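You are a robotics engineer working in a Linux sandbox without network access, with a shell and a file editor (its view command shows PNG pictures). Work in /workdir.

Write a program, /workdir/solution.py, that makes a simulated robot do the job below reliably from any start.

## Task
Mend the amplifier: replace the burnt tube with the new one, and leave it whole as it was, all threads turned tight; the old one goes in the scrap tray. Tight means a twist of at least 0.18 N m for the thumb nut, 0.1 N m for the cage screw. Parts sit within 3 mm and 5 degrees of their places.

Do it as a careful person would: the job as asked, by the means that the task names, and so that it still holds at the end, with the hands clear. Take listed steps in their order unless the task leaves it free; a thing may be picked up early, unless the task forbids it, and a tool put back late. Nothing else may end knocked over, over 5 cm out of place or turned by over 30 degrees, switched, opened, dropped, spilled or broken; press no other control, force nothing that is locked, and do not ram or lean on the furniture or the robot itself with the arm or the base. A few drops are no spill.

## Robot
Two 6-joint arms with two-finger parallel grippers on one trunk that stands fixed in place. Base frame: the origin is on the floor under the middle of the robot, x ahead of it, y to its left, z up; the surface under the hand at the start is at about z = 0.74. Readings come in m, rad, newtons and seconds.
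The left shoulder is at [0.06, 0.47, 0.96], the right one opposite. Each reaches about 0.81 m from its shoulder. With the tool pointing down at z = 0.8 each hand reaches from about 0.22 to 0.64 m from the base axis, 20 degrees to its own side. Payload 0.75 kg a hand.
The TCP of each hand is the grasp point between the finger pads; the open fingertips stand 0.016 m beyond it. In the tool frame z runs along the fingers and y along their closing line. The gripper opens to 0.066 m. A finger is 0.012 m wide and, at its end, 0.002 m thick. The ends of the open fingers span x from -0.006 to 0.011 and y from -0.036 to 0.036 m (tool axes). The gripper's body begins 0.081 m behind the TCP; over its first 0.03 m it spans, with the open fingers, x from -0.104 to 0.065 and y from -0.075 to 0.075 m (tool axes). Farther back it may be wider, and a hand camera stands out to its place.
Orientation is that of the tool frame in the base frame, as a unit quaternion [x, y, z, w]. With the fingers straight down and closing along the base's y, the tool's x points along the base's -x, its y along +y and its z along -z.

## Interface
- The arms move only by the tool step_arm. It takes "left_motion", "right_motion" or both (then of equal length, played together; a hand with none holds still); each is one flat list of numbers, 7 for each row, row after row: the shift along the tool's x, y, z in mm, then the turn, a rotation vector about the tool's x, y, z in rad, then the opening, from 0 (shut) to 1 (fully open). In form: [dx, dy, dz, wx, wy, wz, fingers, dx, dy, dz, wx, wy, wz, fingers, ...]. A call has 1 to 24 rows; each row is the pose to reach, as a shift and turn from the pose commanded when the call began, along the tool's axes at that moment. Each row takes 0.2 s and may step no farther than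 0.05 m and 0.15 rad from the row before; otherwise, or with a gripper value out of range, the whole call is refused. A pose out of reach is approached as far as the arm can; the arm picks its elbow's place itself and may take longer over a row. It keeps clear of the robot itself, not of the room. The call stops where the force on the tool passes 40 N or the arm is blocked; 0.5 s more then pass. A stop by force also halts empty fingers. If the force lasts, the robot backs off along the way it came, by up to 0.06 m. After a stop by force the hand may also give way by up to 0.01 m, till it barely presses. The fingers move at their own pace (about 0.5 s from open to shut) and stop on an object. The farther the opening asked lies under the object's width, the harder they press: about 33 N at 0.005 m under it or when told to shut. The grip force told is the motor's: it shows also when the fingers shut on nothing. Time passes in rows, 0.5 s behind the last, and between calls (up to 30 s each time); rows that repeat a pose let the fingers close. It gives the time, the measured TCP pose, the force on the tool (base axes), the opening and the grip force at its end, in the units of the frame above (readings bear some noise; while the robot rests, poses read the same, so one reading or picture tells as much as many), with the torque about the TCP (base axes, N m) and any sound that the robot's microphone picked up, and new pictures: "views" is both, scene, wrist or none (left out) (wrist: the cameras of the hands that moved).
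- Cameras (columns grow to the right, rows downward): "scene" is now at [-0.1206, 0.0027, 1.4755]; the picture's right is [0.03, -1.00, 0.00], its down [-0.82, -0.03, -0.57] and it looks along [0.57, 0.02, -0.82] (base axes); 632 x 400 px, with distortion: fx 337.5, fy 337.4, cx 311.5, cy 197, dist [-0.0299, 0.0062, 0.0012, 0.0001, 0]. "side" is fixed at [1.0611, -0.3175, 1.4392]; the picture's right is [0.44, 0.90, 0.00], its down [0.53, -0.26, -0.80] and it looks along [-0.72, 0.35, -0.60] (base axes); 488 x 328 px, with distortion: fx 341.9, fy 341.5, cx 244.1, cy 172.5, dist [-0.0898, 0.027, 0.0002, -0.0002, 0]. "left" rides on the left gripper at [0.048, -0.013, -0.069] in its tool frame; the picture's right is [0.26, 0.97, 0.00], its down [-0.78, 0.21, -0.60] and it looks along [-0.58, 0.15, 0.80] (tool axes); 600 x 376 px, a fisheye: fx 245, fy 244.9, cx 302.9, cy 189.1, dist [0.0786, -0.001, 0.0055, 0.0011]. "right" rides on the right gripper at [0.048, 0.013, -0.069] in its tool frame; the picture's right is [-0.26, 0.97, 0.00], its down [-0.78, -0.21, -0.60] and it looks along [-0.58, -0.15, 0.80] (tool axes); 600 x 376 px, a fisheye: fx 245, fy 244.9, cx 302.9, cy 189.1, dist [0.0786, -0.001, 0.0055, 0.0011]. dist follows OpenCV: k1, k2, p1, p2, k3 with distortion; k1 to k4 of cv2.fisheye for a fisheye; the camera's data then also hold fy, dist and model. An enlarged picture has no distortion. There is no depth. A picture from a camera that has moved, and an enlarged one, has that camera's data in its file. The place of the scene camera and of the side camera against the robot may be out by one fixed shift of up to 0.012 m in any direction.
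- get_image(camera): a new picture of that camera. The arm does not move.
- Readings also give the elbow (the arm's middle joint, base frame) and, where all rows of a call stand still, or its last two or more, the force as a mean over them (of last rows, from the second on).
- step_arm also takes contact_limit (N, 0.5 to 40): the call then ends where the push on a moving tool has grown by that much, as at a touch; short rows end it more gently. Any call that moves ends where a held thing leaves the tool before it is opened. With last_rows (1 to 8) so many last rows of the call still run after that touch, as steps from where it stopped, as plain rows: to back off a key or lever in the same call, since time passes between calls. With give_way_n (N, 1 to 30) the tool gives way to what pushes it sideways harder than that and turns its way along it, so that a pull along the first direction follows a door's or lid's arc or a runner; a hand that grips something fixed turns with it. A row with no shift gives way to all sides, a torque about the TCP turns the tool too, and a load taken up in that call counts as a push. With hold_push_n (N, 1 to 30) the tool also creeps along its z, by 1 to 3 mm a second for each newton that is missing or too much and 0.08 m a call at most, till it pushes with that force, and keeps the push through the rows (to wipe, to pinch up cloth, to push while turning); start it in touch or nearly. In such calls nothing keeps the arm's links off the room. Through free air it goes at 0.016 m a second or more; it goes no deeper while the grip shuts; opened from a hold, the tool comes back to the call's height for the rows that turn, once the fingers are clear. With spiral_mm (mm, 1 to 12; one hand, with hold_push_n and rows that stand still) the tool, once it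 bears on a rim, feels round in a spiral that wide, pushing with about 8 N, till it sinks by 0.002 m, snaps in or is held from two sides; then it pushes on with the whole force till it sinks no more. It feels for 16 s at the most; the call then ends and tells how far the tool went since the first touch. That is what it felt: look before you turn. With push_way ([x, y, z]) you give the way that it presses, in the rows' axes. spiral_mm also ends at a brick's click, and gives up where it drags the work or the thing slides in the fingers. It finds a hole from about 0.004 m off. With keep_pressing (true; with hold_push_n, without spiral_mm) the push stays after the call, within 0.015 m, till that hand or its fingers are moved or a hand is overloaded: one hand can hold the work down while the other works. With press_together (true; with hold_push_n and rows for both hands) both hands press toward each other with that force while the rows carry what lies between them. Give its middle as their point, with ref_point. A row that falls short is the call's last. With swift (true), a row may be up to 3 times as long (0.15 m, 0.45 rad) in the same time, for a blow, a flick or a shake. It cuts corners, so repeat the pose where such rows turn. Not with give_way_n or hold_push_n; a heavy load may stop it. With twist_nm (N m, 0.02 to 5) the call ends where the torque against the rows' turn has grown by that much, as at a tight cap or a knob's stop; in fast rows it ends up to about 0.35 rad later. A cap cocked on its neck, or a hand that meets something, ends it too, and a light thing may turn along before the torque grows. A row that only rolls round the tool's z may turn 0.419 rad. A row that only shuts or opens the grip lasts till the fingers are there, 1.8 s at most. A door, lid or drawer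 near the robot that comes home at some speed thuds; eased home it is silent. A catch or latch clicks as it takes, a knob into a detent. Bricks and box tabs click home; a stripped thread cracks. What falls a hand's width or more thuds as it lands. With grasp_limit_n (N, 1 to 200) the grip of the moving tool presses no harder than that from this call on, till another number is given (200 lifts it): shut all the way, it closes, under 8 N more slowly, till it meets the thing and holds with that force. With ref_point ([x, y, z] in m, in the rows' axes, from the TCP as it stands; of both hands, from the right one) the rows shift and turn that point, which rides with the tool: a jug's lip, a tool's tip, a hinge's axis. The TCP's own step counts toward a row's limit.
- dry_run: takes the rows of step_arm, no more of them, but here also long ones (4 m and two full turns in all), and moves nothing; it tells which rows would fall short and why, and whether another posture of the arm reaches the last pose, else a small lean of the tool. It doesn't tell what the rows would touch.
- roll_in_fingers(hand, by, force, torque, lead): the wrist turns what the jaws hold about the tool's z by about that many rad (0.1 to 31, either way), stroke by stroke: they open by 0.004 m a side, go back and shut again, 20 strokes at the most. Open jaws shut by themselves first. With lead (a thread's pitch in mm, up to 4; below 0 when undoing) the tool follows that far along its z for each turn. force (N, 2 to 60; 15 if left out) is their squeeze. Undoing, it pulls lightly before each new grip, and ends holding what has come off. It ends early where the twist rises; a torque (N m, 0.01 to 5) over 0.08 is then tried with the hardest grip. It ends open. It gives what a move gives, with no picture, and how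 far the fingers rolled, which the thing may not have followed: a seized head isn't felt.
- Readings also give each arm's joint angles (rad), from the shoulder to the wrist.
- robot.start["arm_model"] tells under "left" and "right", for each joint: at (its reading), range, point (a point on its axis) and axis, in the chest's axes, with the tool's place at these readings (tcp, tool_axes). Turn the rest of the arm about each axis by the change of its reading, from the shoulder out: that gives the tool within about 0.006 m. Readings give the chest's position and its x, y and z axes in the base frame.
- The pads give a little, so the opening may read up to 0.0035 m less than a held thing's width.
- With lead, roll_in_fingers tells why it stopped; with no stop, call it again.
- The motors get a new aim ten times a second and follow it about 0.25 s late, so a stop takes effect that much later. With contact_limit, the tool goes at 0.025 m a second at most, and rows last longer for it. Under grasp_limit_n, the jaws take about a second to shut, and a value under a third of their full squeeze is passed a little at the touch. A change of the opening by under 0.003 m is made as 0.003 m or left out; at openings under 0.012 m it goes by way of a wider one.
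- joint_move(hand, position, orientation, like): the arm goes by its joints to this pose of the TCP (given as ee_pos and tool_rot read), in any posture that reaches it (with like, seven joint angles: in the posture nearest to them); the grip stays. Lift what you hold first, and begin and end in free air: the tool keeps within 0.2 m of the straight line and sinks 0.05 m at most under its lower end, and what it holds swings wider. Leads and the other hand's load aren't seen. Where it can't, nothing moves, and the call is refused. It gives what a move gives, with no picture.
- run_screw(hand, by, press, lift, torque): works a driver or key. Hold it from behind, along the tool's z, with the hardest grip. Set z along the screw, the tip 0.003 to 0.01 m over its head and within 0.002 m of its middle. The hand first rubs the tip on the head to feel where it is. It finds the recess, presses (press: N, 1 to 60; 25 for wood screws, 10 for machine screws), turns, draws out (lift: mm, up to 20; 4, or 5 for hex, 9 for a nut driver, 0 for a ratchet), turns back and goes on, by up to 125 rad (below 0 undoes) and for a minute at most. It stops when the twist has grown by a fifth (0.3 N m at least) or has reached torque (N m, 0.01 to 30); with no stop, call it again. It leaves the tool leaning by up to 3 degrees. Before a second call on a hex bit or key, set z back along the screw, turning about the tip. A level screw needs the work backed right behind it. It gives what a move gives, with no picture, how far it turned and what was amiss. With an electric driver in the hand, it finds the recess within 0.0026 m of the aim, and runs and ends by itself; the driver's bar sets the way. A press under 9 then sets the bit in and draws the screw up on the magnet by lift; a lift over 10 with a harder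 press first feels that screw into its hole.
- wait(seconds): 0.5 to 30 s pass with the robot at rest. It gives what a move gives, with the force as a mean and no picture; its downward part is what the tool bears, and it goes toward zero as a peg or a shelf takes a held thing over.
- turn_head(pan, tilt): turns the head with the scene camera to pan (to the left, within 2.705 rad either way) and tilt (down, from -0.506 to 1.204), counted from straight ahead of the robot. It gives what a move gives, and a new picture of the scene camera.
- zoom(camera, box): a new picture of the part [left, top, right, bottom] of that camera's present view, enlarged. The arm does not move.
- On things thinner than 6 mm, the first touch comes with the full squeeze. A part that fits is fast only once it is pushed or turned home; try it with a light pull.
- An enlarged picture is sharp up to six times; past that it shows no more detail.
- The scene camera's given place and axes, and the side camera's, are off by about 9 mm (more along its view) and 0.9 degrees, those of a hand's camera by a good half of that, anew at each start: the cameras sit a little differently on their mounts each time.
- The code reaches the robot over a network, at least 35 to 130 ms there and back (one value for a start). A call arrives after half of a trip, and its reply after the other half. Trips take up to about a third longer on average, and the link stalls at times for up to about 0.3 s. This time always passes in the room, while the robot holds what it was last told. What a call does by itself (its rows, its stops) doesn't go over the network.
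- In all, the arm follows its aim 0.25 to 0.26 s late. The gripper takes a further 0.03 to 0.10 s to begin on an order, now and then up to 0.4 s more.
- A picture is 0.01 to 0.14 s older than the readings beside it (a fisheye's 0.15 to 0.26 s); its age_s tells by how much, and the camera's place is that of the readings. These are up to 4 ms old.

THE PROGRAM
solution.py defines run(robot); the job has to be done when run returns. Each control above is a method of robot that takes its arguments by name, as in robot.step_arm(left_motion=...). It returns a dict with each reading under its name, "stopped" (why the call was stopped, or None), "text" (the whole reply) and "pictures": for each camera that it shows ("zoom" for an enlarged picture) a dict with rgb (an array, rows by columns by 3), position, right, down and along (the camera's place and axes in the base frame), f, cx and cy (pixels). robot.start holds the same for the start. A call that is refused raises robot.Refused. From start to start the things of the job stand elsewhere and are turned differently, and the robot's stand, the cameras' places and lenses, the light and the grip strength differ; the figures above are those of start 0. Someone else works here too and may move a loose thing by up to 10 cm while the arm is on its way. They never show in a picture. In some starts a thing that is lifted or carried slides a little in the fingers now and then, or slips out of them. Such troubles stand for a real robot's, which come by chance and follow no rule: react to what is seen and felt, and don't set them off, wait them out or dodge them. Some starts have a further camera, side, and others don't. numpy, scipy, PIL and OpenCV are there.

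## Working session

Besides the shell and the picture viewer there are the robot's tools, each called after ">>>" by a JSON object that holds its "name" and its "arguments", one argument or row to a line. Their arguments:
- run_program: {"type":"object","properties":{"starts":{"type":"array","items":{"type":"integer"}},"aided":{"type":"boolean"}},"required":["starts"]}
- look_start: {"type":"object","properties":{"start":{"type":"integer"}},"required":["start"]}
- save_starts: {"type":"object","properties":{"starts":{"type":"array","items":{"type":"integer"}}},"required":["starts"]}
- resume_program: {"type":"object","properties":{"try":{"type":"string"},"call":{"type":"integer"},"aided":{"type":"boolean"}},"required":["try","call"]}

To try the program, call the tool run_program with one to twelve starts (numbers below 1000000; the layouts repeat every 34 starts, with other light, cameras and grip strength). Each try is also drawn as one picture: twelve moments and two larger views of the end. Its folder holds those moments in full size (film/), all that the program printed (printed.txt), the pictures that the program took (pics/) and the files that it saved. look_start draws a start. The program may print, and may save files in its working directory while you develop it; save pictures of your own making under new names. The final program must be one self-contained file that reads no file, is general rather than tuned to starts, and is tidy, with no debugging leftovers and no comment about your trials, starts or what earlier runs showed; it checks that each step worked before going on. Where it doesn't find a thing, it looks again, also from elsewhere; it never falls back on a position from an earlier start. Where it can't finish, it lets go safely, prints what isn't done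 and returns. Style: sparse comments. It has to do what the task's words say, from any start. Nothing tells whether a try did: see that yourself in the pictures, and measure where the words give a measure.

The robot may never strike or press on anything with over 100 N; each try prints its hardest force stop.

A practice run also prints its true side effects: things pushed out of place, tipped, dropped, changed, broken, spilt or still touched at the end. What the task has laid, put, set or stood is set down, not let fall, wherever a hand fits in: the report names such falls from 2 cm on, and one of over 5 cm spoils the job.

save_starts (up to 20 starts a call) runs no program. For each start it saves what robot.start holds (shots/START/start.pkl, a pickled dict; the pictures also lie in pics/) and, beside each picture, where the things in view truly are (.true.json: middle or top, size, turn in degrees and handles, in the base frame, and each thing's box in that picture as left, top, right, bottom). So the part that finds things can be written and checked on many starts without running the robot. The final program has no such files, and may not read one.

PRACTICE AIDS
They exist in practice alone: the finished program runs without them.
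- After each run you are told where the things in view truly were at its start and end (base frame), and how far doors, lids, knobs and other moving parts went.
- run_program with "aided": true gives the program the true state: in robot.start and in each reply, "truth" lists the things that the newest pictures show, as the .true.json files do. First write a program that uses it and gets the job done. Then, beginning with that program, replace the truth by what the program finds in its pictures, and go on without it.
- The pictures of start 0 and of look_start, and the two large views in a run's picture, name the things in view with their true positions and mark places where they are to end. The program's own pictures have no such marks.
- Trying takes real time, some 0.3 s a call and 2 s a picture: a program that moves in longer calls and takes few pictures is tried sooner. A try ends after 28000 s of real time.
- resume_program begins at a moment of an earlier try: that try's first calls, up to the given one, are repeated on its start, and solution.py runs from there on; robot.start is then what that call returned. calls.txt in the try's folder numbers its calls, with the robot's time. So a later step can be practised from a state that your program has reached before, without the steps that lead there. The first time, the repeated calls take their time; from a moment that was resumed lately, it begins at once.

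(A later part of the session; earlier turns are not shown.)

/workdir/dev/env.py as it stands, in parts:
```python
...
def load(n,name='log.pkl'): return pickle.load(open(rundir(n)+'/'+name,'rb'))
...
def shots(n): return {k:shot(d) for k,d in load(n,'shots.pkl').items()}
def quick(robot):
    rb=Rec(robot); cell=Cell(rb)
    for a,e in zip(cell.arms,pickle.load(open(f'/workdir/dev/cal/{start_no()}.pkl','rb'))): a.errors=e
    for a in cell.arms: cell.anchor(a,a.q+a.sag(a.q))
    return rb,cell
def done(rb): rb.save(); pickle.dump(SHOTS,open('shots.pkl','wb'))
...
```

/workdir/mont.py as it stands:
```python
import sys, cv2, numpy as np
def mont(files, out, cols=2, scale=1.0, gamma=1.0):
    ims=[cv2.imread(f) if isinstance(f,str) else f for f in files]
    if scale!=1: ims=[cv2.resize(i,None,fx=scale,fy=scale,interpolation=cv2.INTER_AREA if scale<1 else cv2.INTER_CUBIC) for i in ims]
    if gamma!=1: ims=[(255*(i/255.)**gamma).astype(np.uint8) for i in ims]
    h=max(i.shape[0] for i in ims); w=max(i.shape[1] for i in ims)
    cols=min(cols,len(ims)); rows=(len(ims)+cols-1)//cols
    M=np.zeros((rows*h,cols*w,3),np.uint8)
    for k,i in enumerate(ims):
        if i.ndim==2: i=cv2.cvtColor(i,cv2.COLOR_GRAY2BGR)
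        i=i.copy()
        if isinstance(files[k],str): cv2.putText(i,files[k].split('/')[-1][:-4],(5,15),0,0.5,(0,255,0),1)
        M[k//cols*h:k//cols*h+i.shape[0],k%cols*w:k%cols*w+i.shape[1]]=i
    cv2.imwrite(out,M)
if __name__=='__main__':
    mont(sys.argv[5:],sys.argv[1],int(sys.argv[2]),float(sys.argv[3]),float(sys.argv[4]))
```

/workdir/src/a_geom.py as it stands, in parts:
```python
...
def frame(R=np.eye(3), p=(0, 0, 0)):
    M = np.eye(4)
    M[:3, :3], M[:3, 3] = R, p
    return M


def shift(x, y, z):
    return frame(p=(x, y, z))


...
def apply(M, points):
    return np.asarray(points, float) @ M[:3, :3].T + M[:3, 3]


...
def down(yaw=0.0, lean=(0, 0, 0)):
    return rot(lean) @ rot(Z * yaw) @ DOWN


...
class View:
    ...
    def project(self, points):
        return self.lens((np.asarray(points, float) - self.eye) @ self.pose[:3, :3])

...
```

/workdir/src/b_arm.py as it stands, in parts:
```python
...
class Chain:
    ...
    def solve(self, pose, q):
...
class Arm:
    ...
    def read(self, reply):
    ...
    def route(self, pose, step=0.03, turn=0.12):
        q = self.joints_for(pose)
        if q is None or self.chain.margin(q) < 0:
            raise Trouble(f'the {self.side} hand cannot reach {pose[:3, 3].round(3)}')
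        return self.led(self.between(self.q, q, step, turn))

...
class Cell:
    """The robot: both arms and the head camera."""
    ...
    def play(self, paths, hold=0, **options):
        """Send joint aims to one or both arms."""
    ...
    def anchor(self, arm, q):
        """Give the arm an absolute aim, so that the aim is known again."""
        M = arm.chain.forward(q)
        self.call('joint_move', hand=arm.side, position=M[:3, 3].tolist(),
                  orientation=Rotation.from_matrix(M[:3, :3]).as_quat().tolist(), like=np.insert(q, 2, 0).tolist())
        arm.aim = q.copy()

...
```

>>> {"name": "run_program", "arguments": {
  "starts": [0]
}}

```text
start 0: the program ran to its end; ended at 181 s after 160 calls; force stops 0; side effects: none; picture: runs/006_start0/film.png
truly, at the start (base frame, m): tube retainer bar middle [0.409, 0.134, 0.879], turned -90.0 degrees; tube cage middle [0.409, 0.11, 0.873], turned -90.0 degrees; rectifier tube middle [0.409, 0.044, 0.838], turned -90.0 degrees; tube middle [0.409, 0.098, 0.842], turned -90.0 degrees; tube middle [0.317, -0.064, 0.755], turned 11.0 degrees; thumb nut middle [0.409, 0.134, 0.893], turned -90.0 degrees; cage screw middle [0.409, 0.218, 0.916], turned -90.0 degrees; cage screw middle [0.409, 0.002, 0.916], turned -90.0 degrees; burnt tube middle [0.409, 0.17, 0.842], turned -90.0 degrees; scrap top [0.47, -0.274, 0.744], turned -108.0 degrees; tube power amplifier middle [0.445, 0.11, 0.829], turned -90.0 degrees; cross screwdriver middle [0.497, -0.129, 0.755], turned -6.0 degrees; scrap tray middle [0.47, -0.274, 0.756], turned -108.0 degrees
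truly, at the end (base frame, m): tube retainer bar middle [0.409, 0.134, 0.879], turned -90.0 degrees; tube cage middle [0.409, 0.11, 0.873], turned -90.0 degrees; rectifier tube middle [0.409, 0.044, 0.838], turned -90.0 degrees; tube middle [0.409, 0.098, 0.842], turned -90.0 degrees; tube middle [0.317, -0.064, 0.755], turned 11.0 degrees; thumb nut middle [0.409, 0.134, 0.893], turned -90.0 degrees; cage screw middle [0.409, 0.218, 0.916], turned -90.0 degrees; cage screw middle [0.409, 0.002, 0.916], turned -90.0 degrees; burnt tube middle [0.409, 0.17, 0.842], turned -90.0 degrees; scrap top [0.47, -0.274, 0.744], turned -108.0 degrees; scrap tray middle [0.47, -0.274, 0.756], turned -108.0 degrees; cross screwdriver middle [0.497, -0.129, 0.755], turned -6.0 degrees; tube power amplifier middle [0.445, 0.11, 0.829], turned -90.0 degrees; medium diffuser block middle [0.58, -0.535, 0.778], turned 95.0 degrees
1.45/0.3 0.91/0.3 0.74/0.3 0.91/0.2 2.43/0.1 1.30/0.6 0.70/0.5 1.14/0.1 | wait [ 0.048  -0.57   -0.0855]
1.04/0.3 1.00/0.4 0.41/0.4 0.68/0.7 0.26/0.4 0.40/0.4 0.63/0.6 1.70/0.5 | wait [-0.0182 -0.0031 -0.995 ]
3.29/0.3 0.98/0.8 0.58/0.6 0.52/0.6 0.92/0.7 1.18/0.7 1.34/0.6 1.22/0.4 | wait [ 0.5738 -0.9376  1.2588]
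3.60/0.7 1.00/0.8 1.41/0.8 1.09/0.6 0.94/0.7 0.31/0.8 0.84/0.8 0.41/0.7 | wait [ 0.4668 -1.2163 -0.4372]
2.32/0.4 1.44/0.9 1.61/0.7 1.35/0.5 0.85/0.6 0.95/0.7 0.69/0.8 0.72/0.8 | wait [ 0.3088 -0.2261 -0.4094]
1.79/0.0 0.96/0.2 1.37/0.1 0.93/0.2 0.70/0.4 0.71/0.2 0.77/0.1 0.77/0.1 | wait [-0.1196  0.2028 -0.026 ]
1.24/0.5 1.58/0.4 1.08/0.6 1.57/0.2 1.96/0.2 0.28/0.3 0.22/0.2 0.28/0.1 | wait [ 0.1579 -0.2316 -0.1562]
1.64/0.1 1.42/0.4 0.14/0.3 1.20/0.1 0.43/0.5 0.87/0.4 0.44/0.1 0.20/0.4 | wait [ 0.1823 -0.1958  0.2772]
0.066
0.02
0.0
```

```bash
cd /workdir; p=runs/006_start0/s; python3 mont.py v/a.png 3 0.85 0.75 $p/screw0.png $p/screw1.png $p/mid0.png $p/mid2.png $p/mid3.png $p/mid4.png;  python3 mont.py v/b.png 3 0.85 0.6 $p/fing66.png $p/fing20.png $p/fing0.png $p/side0.png $p/side1.png $p/side2.png; python3 mont.py v/c.png 2 1 0.75 $p/tube0.png $p/tube1.png $p/tube2.png $p/block.png
```

```text
(no output)
```

View /workdir/v/a.png

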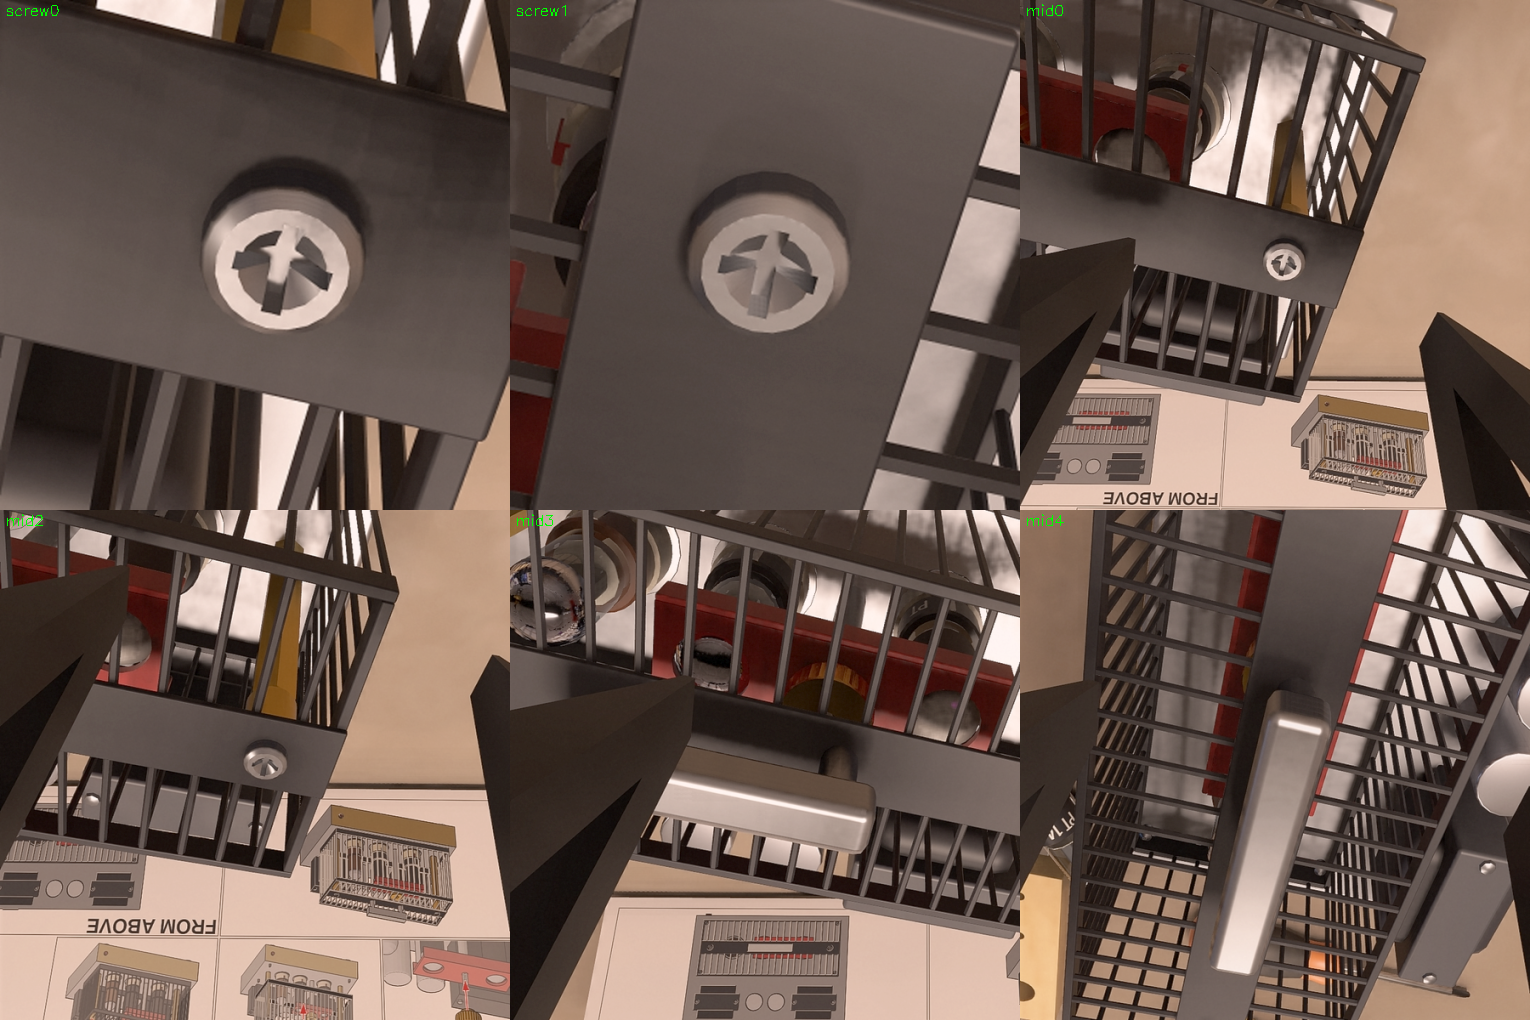

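View /workdir/v/b.png

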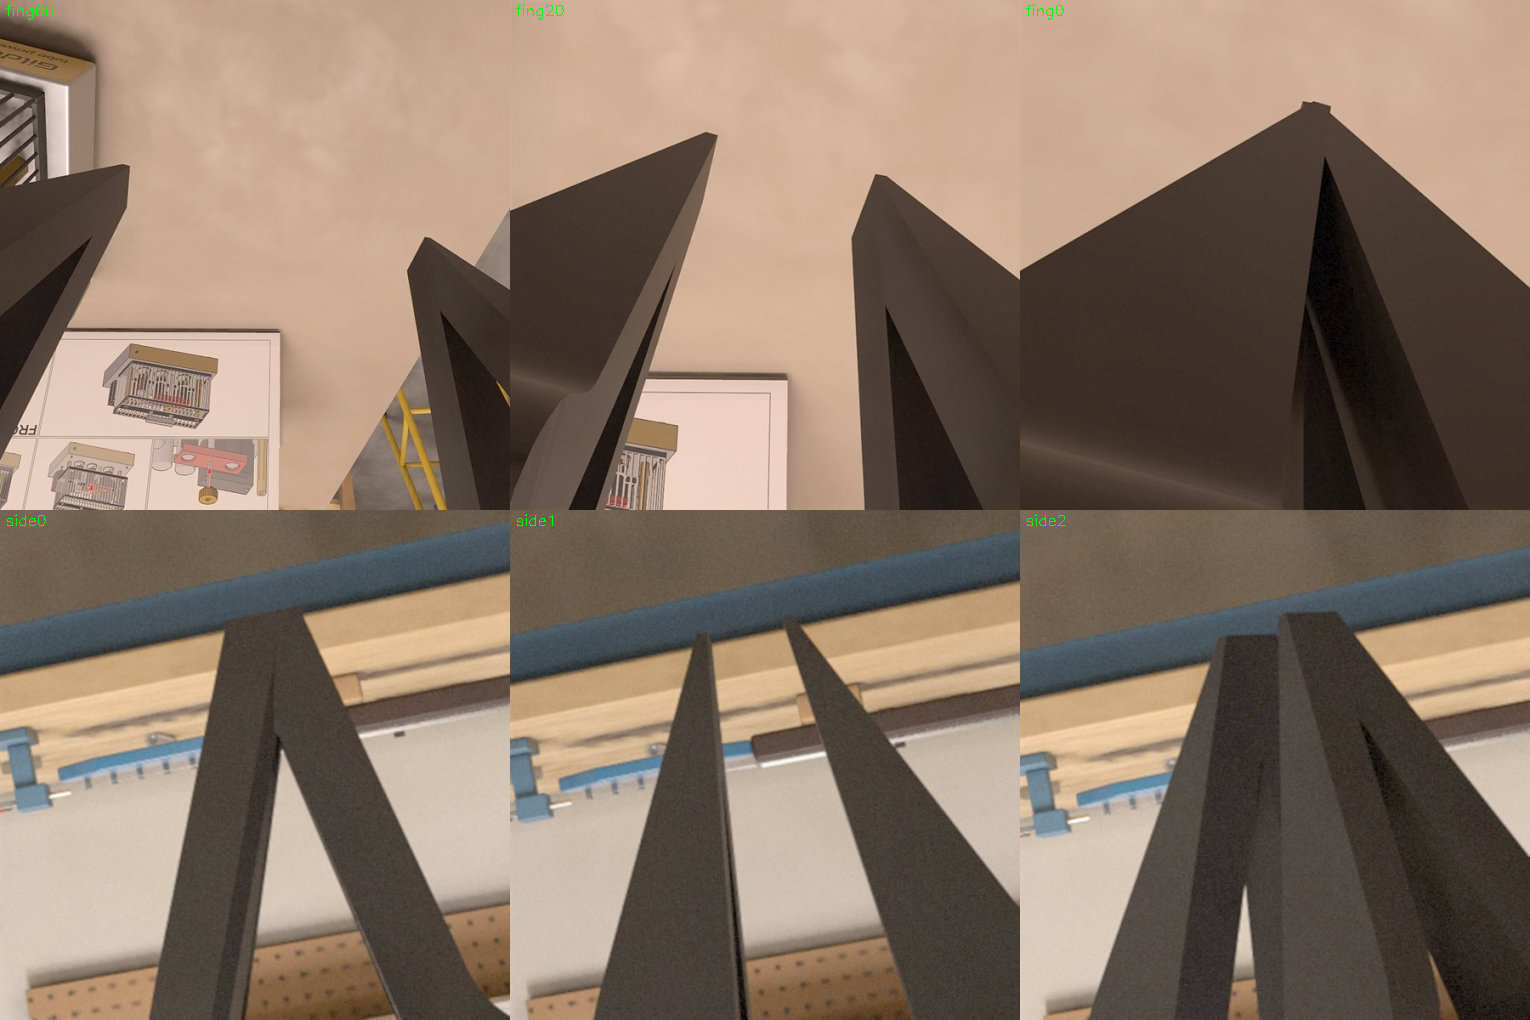

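View /workdir/v/c.png

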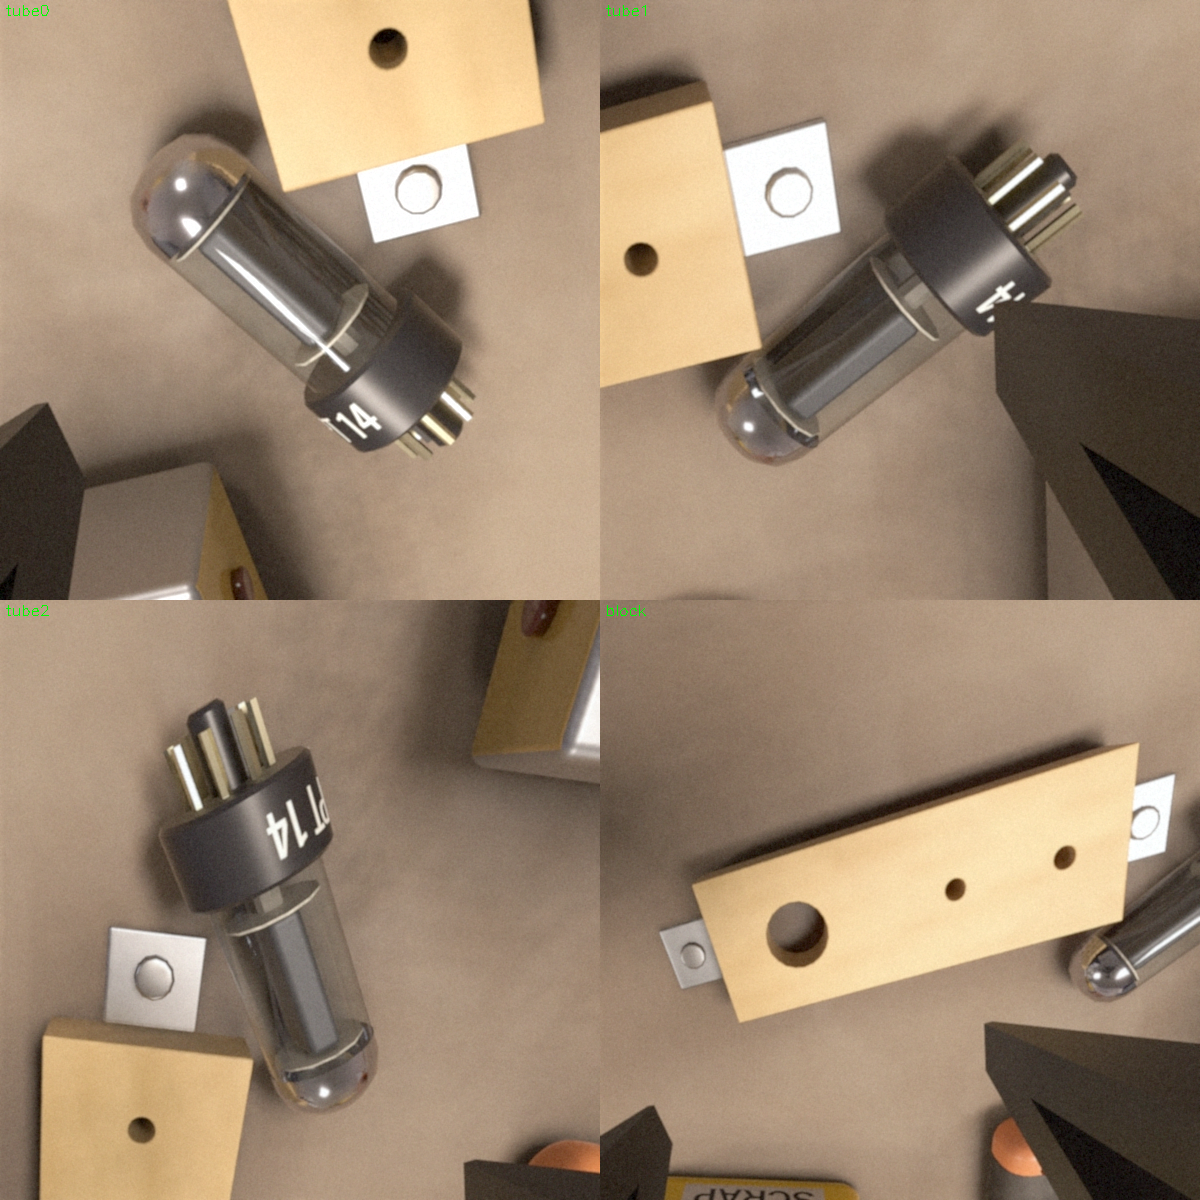

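```bash
cd /workdir; cat >> dev/env.py <<'EOF'
def ortho(v,M,xr,yr,px=600,grid=None,gamma=0.7,label=''):
    """view on the xy-plane of frame M; ranges in mm; x to the right, y down"""
    s=px/max(xr[1]-xr[0],yr[1]-yr[0]); xs=xr[0]+np.arange(int((xr[1]-xr[0])*s))/s; ys=yr[0]+np.arange(int((yr[1]-yr[0])*s))/s
    P=np.stack([*np.meshgrid(xs,ys),np.zeros((len(ys),len(xs)))],-1)*MM
    uv=v.project(apply(M,P)).astype(np.float32); im=cv2.remap(v.rgb[...,::-1].copy(),uv,None,cv2.INTER_CUBIC); im=(255*(im/255.)**gamma).astype(np.uint8)
    if grid:
        o=im.copy()
        for x in np.arange(np.ceil(xr[0]/grid)*grid,xr[1],grid): i=int(round((x-xr[0])*s)); cv2.line(o,(i,0),(i,9999),(0,255,0),1); cv2.putText(im,f'{x:g}',(i+2,10),0,0.35,(0,255,255),1); cv2.putText(o,f'{x:g}',(i+2,10),0,0.35,(0,255,255),1)
        for y in np.arange(np.ceil(yr[0]/grid)*grid,yr[1],grid): i=int(round((y-yr[0])*s)); cv2.line(o,(0,i),(9999,i),(0,255,0),1); cv2.putText(im,f'{y:g}',(2,i-2),0,0.35,(0,255,255),1); cv2.putText(o,f'{y:g}',(2,i-2),0,0.35,(0,255,255),1)
        im=cv2.addWeighted(im,0.72,o,0.28,0)
    cv2.putText(im,label,(30,im.shape[0]-8),0,0.5,(255,255,0),1)
    return im
sys.path.insert(0,'/workdir')
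from mont import mont
def plane(p,x,y): return frame(np.c_[x,y,np.cross(x,y)],p)
EOF
cat > dev/m1.py <<'EOF'
exec(open('/workdir/dev/env.py').read())
S=shots(6)
ims=[ortho(S['side0'],S['side0'].tool@plane([0,-0.0055,0],X,Z),(-25,25),(-25,25),500,5,label='side0 x,z'),
 ortho(S['side1'],S['side1'].tool@plane([-0.003,0,0],Y,Z),(-25,25),(-25,25),500,5,label='side1 y,z'),
 ortho(S['fing66'],S['fing66'].tool@plane([0,0.033,0],X,Z),(-25,25),(-25,25),500,5,label='66 +y'),
 ortho(S['fing66'],S['fing66'].tool@plane([0,-0.033,0],X,Z),(-25,25),(-25,25),500,5,label='66 -y'),
 ortho(S['screw0'],shift(0.409,0.218,0.924),(-20,20),(-20,20),500,5,label='screw0 z924'),
 ortho(S['screw1'],shift(0.409,0.218,0.924),(-20,20),(-20,20),500,5,label='screw1 z924')]
mont(ims,'/workdir/v/a.png',3)
EOF
python3 dev/m1.py
```

```text
(no output)
```

View /workdir/v/a.png

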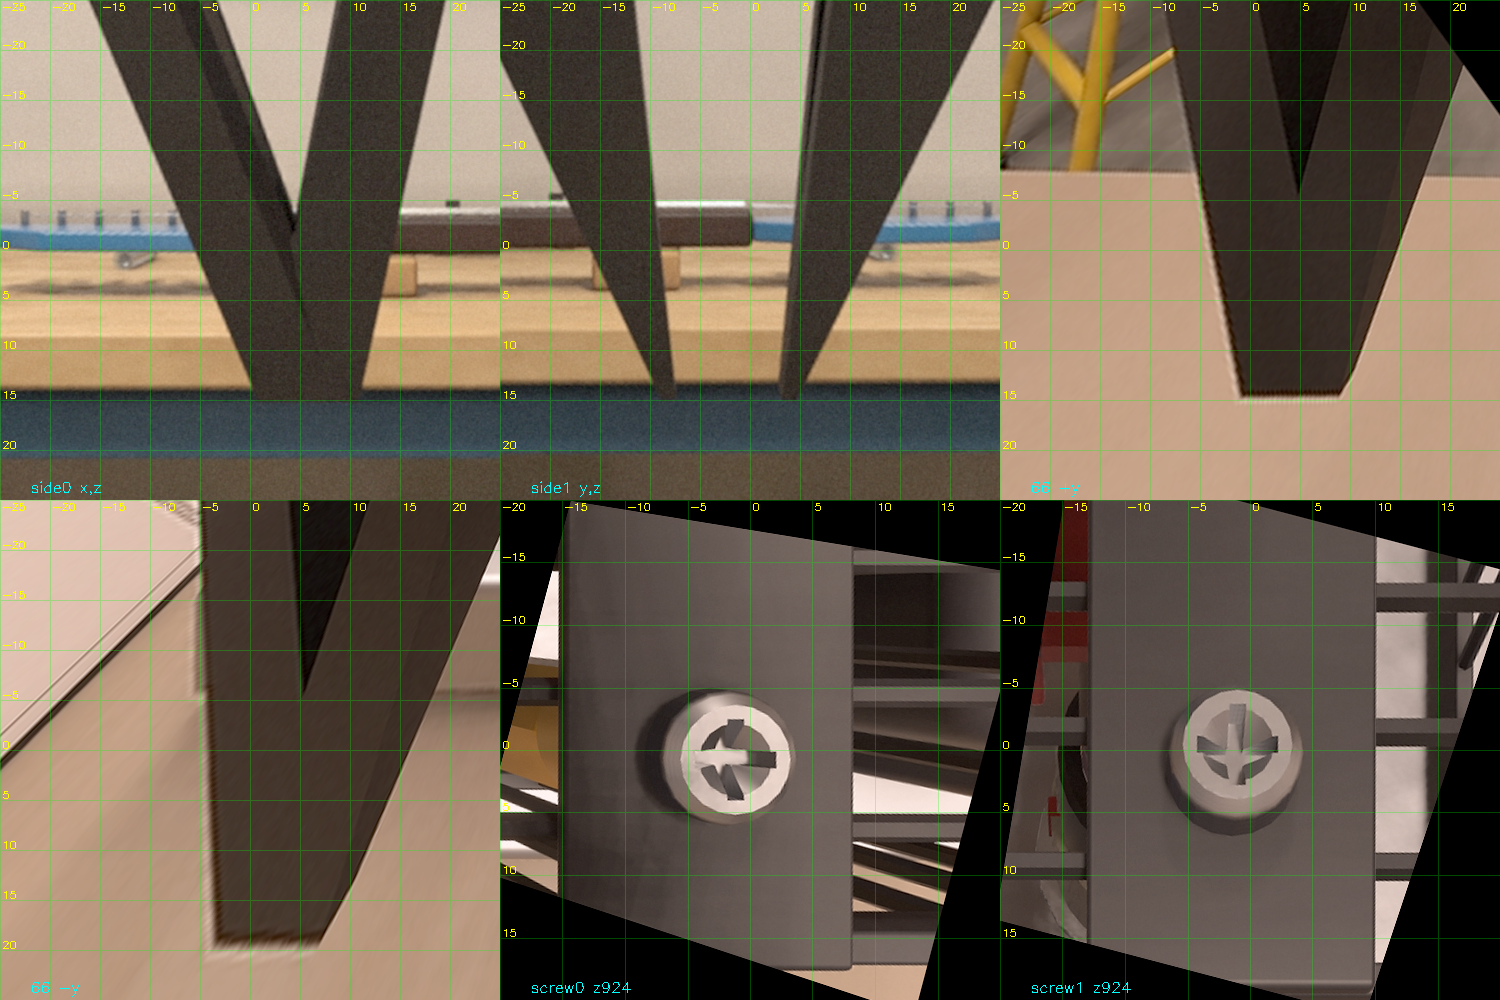

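```bash
cd /workdir; cat >> dev/env.py <<'EOF'
def crop(v,c,r=40,px=480,gamma=0.6):
    im=v.rgb[...,::-1] if hasattr(v,'rgb') else v; s=px/(2*r)
    xs=c[0]-r+np.arange(px)/s; ys=c[1]-r+np.arange(px)/s
    o=cv2.remap(im.copy(),np.stack(np.meshgrid(xs,ys),-1).astype(np.float32),None,cv2.INTER_CUBIC); o=(255*(o/255.)**gamma).astype(np.uint8); g=10 if r<=60 else 50
    for x in np.arange(np.ceil(xs[0]/g)*g,xs[-1],g):
        i=int(round((x-xs[0])*s)); cv2.putText(o,f'{x:g}',(i+1,10),0,0.35,(0,255,255),1)
        for y in np.arange(np.ceil(ys[0]/g)*g,ys[-1],g):
            j=int(round((y-ys[0])*s)); cv2.circle(o,(i,j),1,(0,255,0),-1); cv2.putText(o,f'{y:g}',(0,j-1),0,0.35,(0,255,255),1)
    return o
EOF
cat > dev/m1.py <<'EOF'
exec(open('/workdir/dev/env.py').read())
S=shots(6)
mont([crop(S['fing66'],(140,220)),crop(S['fing66'],(500,300)),crop(S['fing20'],(235,180)),crop(S['fing20'],(425,245),50),crop(S['fing0'],(350,140)),crop(S['side2'],(310,140),80)],'/workdir/v/a.png',3)
EOF
python3 dev/m1.py
```

```text
(no output)
```

View /workdir/v/a.png

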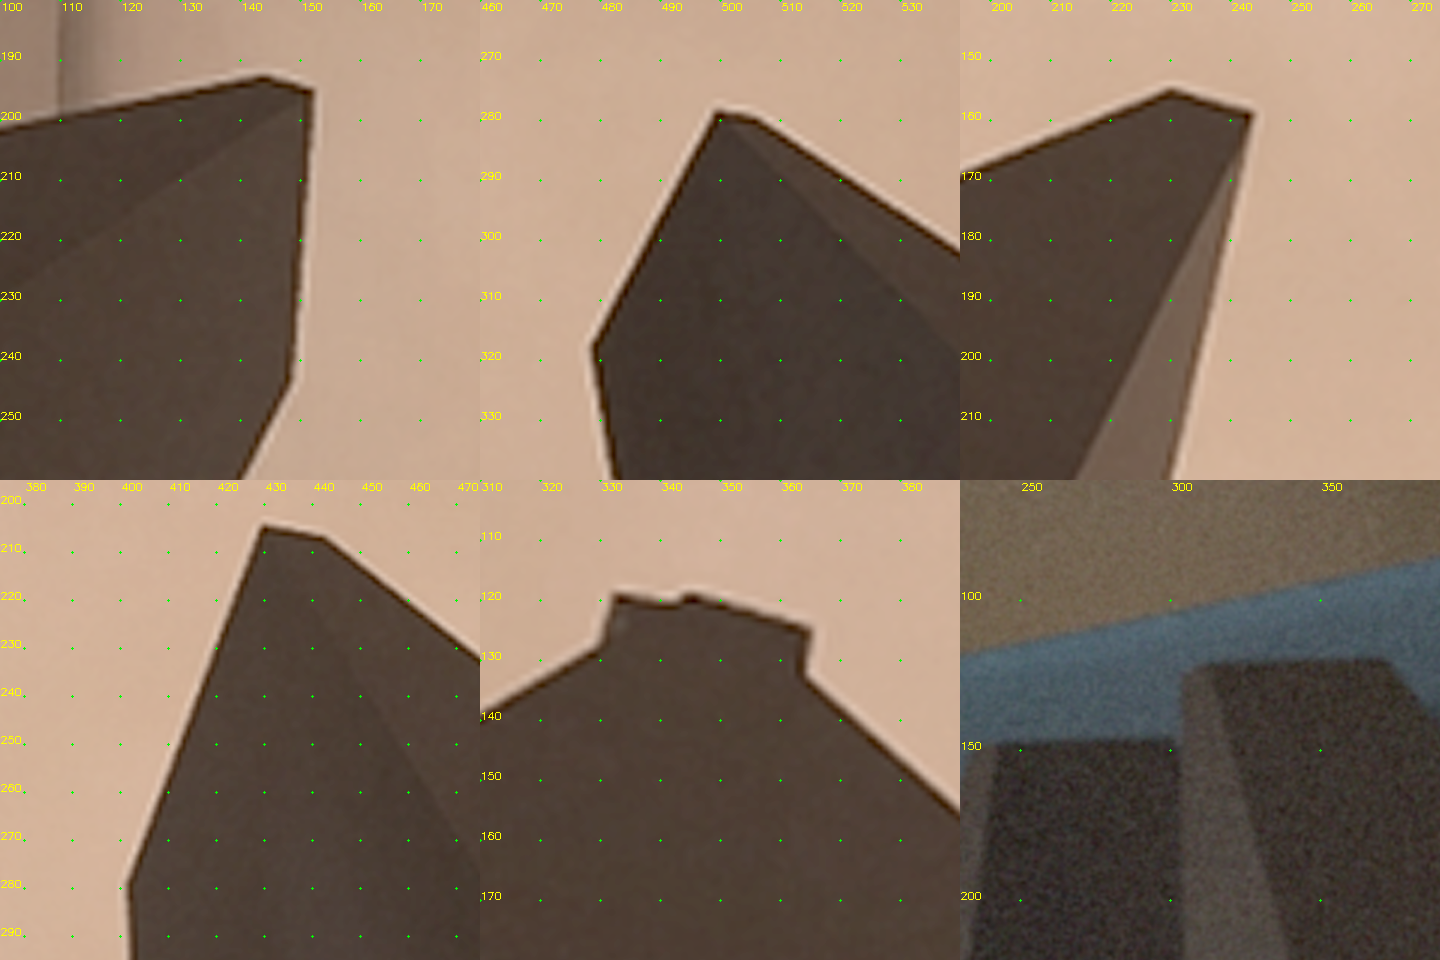

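```bash
cd /workdir; cat > dev/m1.py <<'EOF'
exec(open('/workdir/dev/env.py').read())
S=shots(6)
obs=[('fing66',66,-1,'A',(152.3,195)),('fing66',66,-1,'B',(148.8,243.5)),('fing66',66,1,'A',(499.3,278.2)),('fing66',66,1,'B',(478.3,317.5)),('fing20',20,-1,'A',(243.8,158.8)),('fing20',20,1,'A',(429.5,204.3)),('fing20',20,1,'B',(401.3,279))]
def res(x):
    r=[]
    for n,w,s,c,uv in obs:
        p=np.array([x[0] if c=='A' else x[1],s*(w+x[3])/2,x[2]]); p=rot(Z*x[5])@p+[0,x[4],0]
        r+=list(S[n].project(apply(S[n].tool,p*MM))-uv)
    return np.array(r)
s=least_squares(res,[8,-2,15,0,0,0]); print(s.x,res(s.x))
L=load(6); print([(r['left_gripper_width'],kw['left_motion'][-1]*66) for n,kw,r in L if n=='step_arm' and 'left_motion' in kw and kw['left_motion'][-1]<1][:5])
# fine control trace
cell_start=L[0][2]
class Rb: start=cell_start
c=Cell(Rb); a=c.left; cmd=None; k=0
for n,kw,r in L:
    if n=='joint_move' and kw['hand']=='left': cmd=frame(Rotation.from_quat(kw['orientation']).as_matrix(),kw['position'])
    if n=='step_arm' and 'left_motion' in kw:
        m=np.array(kw['left_motion'][-7:]); cmd=cmd@frame(rot(m[3:6]),m[:3]/1000)
    if 'left_ee_pos' in r and cmd is not None:
        a.read(r); qc=a.chain.solve(cmd,a.q); k+=1
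        if k==4: q0=a.q.copy()
        if 4<=k<24: print(n[:4],((qc-q0)*1000).round(1),((a.q-q0)*1000).round(1),((np.array(r['left_joint angles'])[JOINTS]-q0)*1000).round(1))
EOF
python3 dev/m1.py
```

```text
[ 8.1665 -1.8462 16.2122  0.1483  0.6866  0.0084] [ 0.0486  0.5676 -0.7173  0.2515 -0.3581  0.5102 -0.5146  0.8318  0.2265  0.1744  0.3704 -0.7221  0.2545 -0.6936]
[(0.02, 20.0), (0.0, 0.0), (0.0108, 11.0), (0.0108, 11.0), (0.0108, 11.0)]
step [  1.9  -0.8 -17.   -2.1  -2.3  -8.4] [0. 0. 0. 0. 0. 0.] [ 0.1  0.2 -0.6 -0.  -0.9 -0.2]
step [ -1.6 -15.    1.3  -2.1 -11.2 -14.2] [ 1.9  2.7 -2.2 -1.5 -3.6 -5.7] [ 2.1  2.2 -2.6 -0.  -3.9 -5.2]
step [ -3.8 -15.    2.7   1.1 -11.2 -14.2] [ 1.9  2.3 -1.2 -2.1 -4.2 -6.5] [ 2.1  2.2 -0.6 -2.  -3.9 -7.2]
step [ -6.  -15.    3.8   3.  -11.2 -14.2] [-1.9  2.5  1.3  0.  -5.8 -9.6] [-0.9  2.2  0.4 -0.  -5.9 -9.2]
step [  1.  -15.  -10.4   3.   -2.3  -4.4] [-2.   2.5 -8.2 -0.1  5.2 -8.7] [-0.9  2.2 -7.6 -0.   5.1 -9.2]
step [  2.6 -15.   -2.6   3.  -11.7  -1.6] [ -0.1   2.   -0.2   0.2 -11.   -6.6] [  0.1   2.2  -0.6  -0.  -10.9  -7.2]
step [ -1.6 -15.   -1.9   3.   -3.3  -1.6] [ 0.   3.   0.7  0.  -7.2  1. ] [ 0.1  2.2  0.4 -0.  -7.9  1.8]
step [ -2.  -15.  -11.2   3.    0.7  -8.4] [ 0.5  2.3 -2.   0.8  1.6 -4. ] [ 0.1  2.2 -2.6 -0.   1.1 -4.2]
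step [ -2.8 -15.   -2.2  -1.3  -6.4  -8.4] [ 0.   2.5 -2.3 -1.4 -1.7 -6.5] [ 0.1  2.2 -2.6 -2.  -1.9 -7.2]
wait [ -2.8 -15.   -2.2  -1.3  -6.4  -8.4] [-0.3  2.6 -1.  -1.8 -1.4 -6.7] [ 0.1  2.2 -0.6 -2.  -1.9 -7.2]
step [  3.5   4.1 -28.4   1.9  10.2  -1.7] [ 1.3  3.8 -9.4 -0.5  0.9 -5. ] [ 2.1  4.2 -9.6 -2.   1.1 -5.2]
step [  3.5 -11.3  -8.2   1.9  -6.4  -1.7] [ 1.4  4.  -9.7  0.4  0.8 -5. ] [ 2.1  4.2 -9.6 -0.   1.1 -5.2]
step [  3.5 -11.3  -5.1  -1.3 -11.3  -1.7] [ 1.9  3.6 -6.7 -0.1 -3.3 -4.7] [ 2.1  4.2 -7.6 -0.  -3.9 -5.2]
step [  0.  -11.5  -4.3  -1.3 -12.9  -1.7] [ 1.9  3.8 -5.1 -2.3 -8.9  2.2] [ 2.1  4.2 -4.6 -2.  -8.9  1.8]
step [ -0.5 -11.5 -16.1   1.1  -2.8  -8.1] [ 1.6  3.7 -5.9 -1.3 -3.9 -5.8] [ 2.1  4.2 -6.6 -2.  -3.9 -5.2]
step [ -0.8 -11.5 -16.1   2.2  -6.5  -8.1] [ 1.6  3.9 -7.6 -1.3 -2.5 -5.9] [ 2.1  4.2 -7.6 -2.  -1.9 -5.2]
step [ -1.1 -11.5  -8.5   3.3  -8.4  -8.1] [ 1.9  3.7 -7.6 -1.8 -5.2 -5.6] [ 2.1  4.2 -7.6 -2.  -5.9 -5.2]
step [ -1.7 -11.5  -6.9   5.   -8.4  -8.1] [  1.5   3.8  -0.6  -0.4 -10.5  -5.8] [  2.1   4.2  -0.6  -0.  -10.9  -5.2]
step [ -1.7 -11.5 -16.2   5.   -2.3  -8.1] [ 1.8  3.7 -7.2  0.6 -1.5 -6.7] [ 2.1  4.2 -7.6 -0.  -1.9 -7.2]
wait [ -1.7 -11.5 -16.2   5.   -2.3  -8.1] [  0.9   4.1 -10.    0.9  -0.3  -6.2] [ 0.1  4.2 -9.6 -0.  -0.9 -7.2]
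```

```bash
cd /workdir; cat > solution.py <<'EOF'
exec(open('/workdir/dev/env.py').read())
def run(robot):
    rb,cell=quick(robot); L,R=cell.arms; rec=[]
    try:
        cell.play({L:L.route(frame(down(0),[0.4,0.2,1.0])),R:R.route(frame(down(0),[0.4,-0.15,1.0]))})
        q0={a:a.aim.copy() for a in cell.arms}
        def go(d,**kw):
            cell.play({a:[q0[a]+np.array(d)*MM] for a in cell.arms},**kw)
            rec.append([np.r_[a.aim-q0[a],a.q-q0[a]]*1000 for a in cell.arms])
        for i in range(12): go(np.zeros(6))
        tri=np.r_[np.arange(0,20,1.),np.arange(20,-20,-1.),np.arange(-20,1,1.)]
        for t in tri: go(np.array([.5,0,1,.5,.5,.5])*t)
        for t in tri[::2]: go(np.array([0,2,0,0,0,0])*t)
        for t in tri[::2]: go(np.array([0,0,1,0,0,0])*t)
        for t in tri[::2]: go(np.array([0,0,0,0,.5,0])*t)
    finally: done(rb); pickle.dump(rec,open('rec.pkl','wb'))
EOF
cat > dev/p1.py <<'EOF'
exec(open('/workdir/dev/env.py').read())
rec=np.array(load(int(sys.argv[1]),'rec.pkl'))
im=np.full((1080,1500,3),255,np.uint8); dx=1480/len(rec)
for j in range(6):
    sc=[5,1.6,3,5,5,5][j]
    for col,a in (((0,0,255),rec[:,0,j]),((255,0,0),rec[:,0,6+j]),((0,150,0),rec[:,1,6+j])):
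        y=90+j*180-a*sc; cv2.polylines(im,[np.c_[np.arange(len(y))*dx+10,y].astype(np.int32)],False,col,1,cv2.LINE_AA)
cv2.imwrite('/workdir/v/a.png',im)
EOF
```

```text
(no output)
```

>>> {"name": "run_program", "arguments": {
  "starts": [1]
}}

```text
start 1: the program ran to its end; ended at 173 s after 219 calls; force stops 0; side effects: none; picture: runs/007_start1/film.png
truly, at the start (base frame, m): tube retainer bar middle [0.359, -0.016, 0.879], turned -90.0 degrees; tube cage middle [0.359, -0.04, 0.873], turned -90.0 degrees; rectifier tube middle [0.359, -0.106, 0.838], turned -90.0 degrees; tube middle [0.359, -0.052, 0.842], turned -90.0 degrees; tube middle [0.321, -0.388, 0.755], turned -48.0 degrees; thumb nut middle [0.359, -0.016, 0.893], turned -90.0 degrees; cage screw middle [0.359, 0.068, 0.916], turned -90.0 degrees; cage screw middle [0.359, -0.148, 0.916], turned -90.0 degrees; burnt tube middle [0.359, 0.02, 0.842], turned -90.0 degrees; scrap top [0.442, -0.354, 0.744], turned -88.0 degrees; tube power amplifier middle [0.395, -0.04, 0.829], turned -90.0 degrees; cross screwdriver middle [0.432, -0.232, 0.755], turned 10.0 degrees; scrap tray middle [0.442, -0.354, 0.756], turned -88.0 degrees; leaflet middle [0.673, 0.041, 0.873], turned -99.0 degrees
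truly, at the end (base frame, m): tube retainer bar middle [0.359, -0.016, 0.879], turned -90.0 degrees; tube cage middle [0.359, -0.04, 0.873], turned -90.0 degrees; rectifier tube middle [0.359, -0.106, 0.838], turned -90.0 degrees; tube middle [0.359, -0.052, 0.842], turned -90.0 degrees; tube middle [0.321, -0.388, 0.755], turned -48.0 degrees; thumb nut middle [0.359, -0.016, 0.893], turned -90.0 degrees; cage screw middle [0.359, 0.068, 0.916], turned -90.0 degrees; cage screw middle [0.359, -0.148, 0.916], turned -90.0 degrees; burnt tube middle [0.359, 0.02, 0.842], turned -90.0 degrees; scrap top [0.442, -0.354, 0.744], turned -88.0 degrees; tube power amplifier middle [0.395, -0.04, 0.829], turned -90.0 degrees; cross screwdriver middle [0.432, -0.232, 0.755], turned 10.0 degrees; scrap tray middle [0.442, -0.354, 0.756], turned -88.0 degrees; leaflet middle [0.673, 0.041, 0.873], turned -99.0 degrees
```

```bash
cd /workdir; python3 dev/p1.py 7
```

```text
(no output)
```

View /workdir/v/a.png

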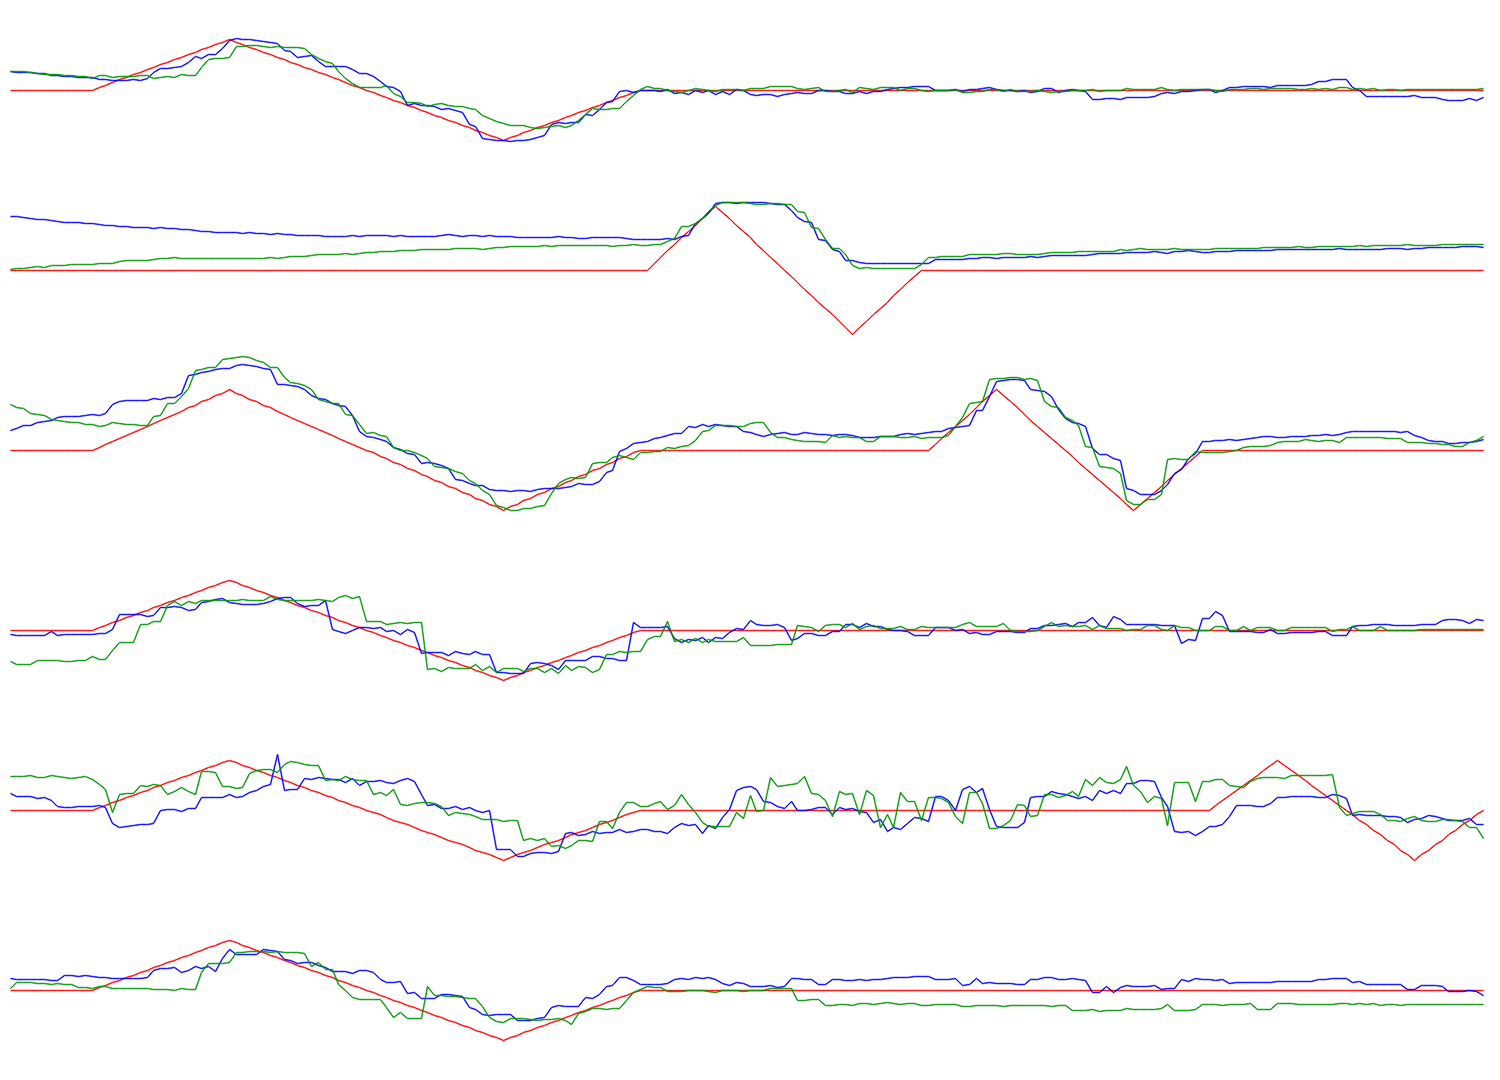

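```bash
cd /workdir; cat > solution.py <<'EOF'
exec(open('/workdir/dev/env.py').read())
def run(robot):
    rb,cell=quick(robot); L,R=cell.arms; rec=[]
    try:
        cell.play({L:L.route(frame(down(0),[0.4,0.2,1.0])),R:R.route(frame(down(0),[0.4,-0.15,1.0]))})
        q0={a:a.aim.copy() for a in cell.arms}; w=np.array([0,0,0,0,0,0.04])
        def go(d,**kw):
            q=q0[L]+np.array(d)*MM
            cell.play({L:[q+w,q-w,q]},**kw); cell.anchor(R,q0[R]+np.array(d)*MM)
            rec.append([np.r_[a.aim-q0[a],a.q-q0[a]]*1000 for a in cell.arms])
        for i in range(6): go(np.zeros(6))
        tri=np.r_[np.arange(0,20,1.),np.arange(20,-20,-1.),np.arange(-20,1,1.)]
        for t in tri: go(np.array([.5,0,1,.5,.5,.5])*t)
        for t in tri[::2]: go(np.array([0,2,0,0,0,0])*t)
        for t in tri[::2]: go(np.array([0,0,0,0,.5,0])*t)
    finally: done(rb); pickle.dump(rec,open('rec.pkl','wb'))
EOF
```

```text
(no output)
```

>>> {"name": "run_program", "arguments": {
  "starts": [1]
}}

```text
start 1: the program ran to its end; ended at 334 s after 341 calls; force stops 0; side effects: none; picture: runs/008_start1/film.png
truly, at the start (base frame, m): tube retainer bar middle [0.359, -0.016, 0.879], turned -90.0 degrees; tube cage middle [0.359, -0.04, 0.873], turned -90.0 degrees; rectifier tube middle [0.359, -0.106, 0.838], turned -90.0 degrees; tube middle [0.359, -0.052, 0.842], turned -90.0 degrees; tube middle [0.321, -0.388, 0.755], turned -48.0 degrees; thumb nut middle [0.359, -0.016, 0.893], turned -90.0 degrees; cage screw middle [0.359, 0.068, 0.916], turned -90.0 degrees; cage screw middle [0.359, -0.148, 0.916], turned -90.0 degrees; burnt tube middle [0.359, 0.02, 0.842], turned -90.0 degrees; scrap top [0.442, -0.354, 0.744], turned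 -88.0 degrees; tube power amplifier middle [0.395, -0.04, 0.829], turned -90.0 degrees; cross screwdriver middle [0.432, -0.232, 0.755], turned 10.0 degrees; scrap tray middle [0.442, -0.354, 0.756], turned -88.0 degrees; leaflet middle [0.673, 0.041, 0.873], turned -99.0 degrees
truly, at the end (base frame, m): tube retainer bar middle [0.359, -0.016, 0.879], turned -90.0 degrees; tube cage middle [0.359, -0.04, 0.873], turned -90.0 degrees; rectifier tube middle [0.359, -0.106, 0.838], turned -90.0 degrees; tube middle [0.359, -0.052, 0.842], turned -90.0 degrees; tube middle [0.321, -0.388, 0.755], turned -48.0 degrees; thumb nut middle [0.359, -0.016, 0.893], turned -90.0 degrees; cage screw middle [0.359, 0.068, 0.916], turned -90.0 degrees; cage screw middle [0.359, -0.148, 0.916], turned -90.0 degrees; burnt tube middle [0.359, 0.02, 0.842], turned -90.0 degrees; scrap top [0.442, -0.354, 0.744], turned -88.0 degrees; tube power amplifier middle [0.395, -0.04, 0.829], turned -90.0 degrees; cross screwdriver middle [0.432, -0.232, 0.755], turned 10.0 degrees; scrap tray middle [0.442, -0.354, 0.756], turned -88.0 degrees; leaflet middle [0.673, 0.041, 0.873], turned -99.0 degrees
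```

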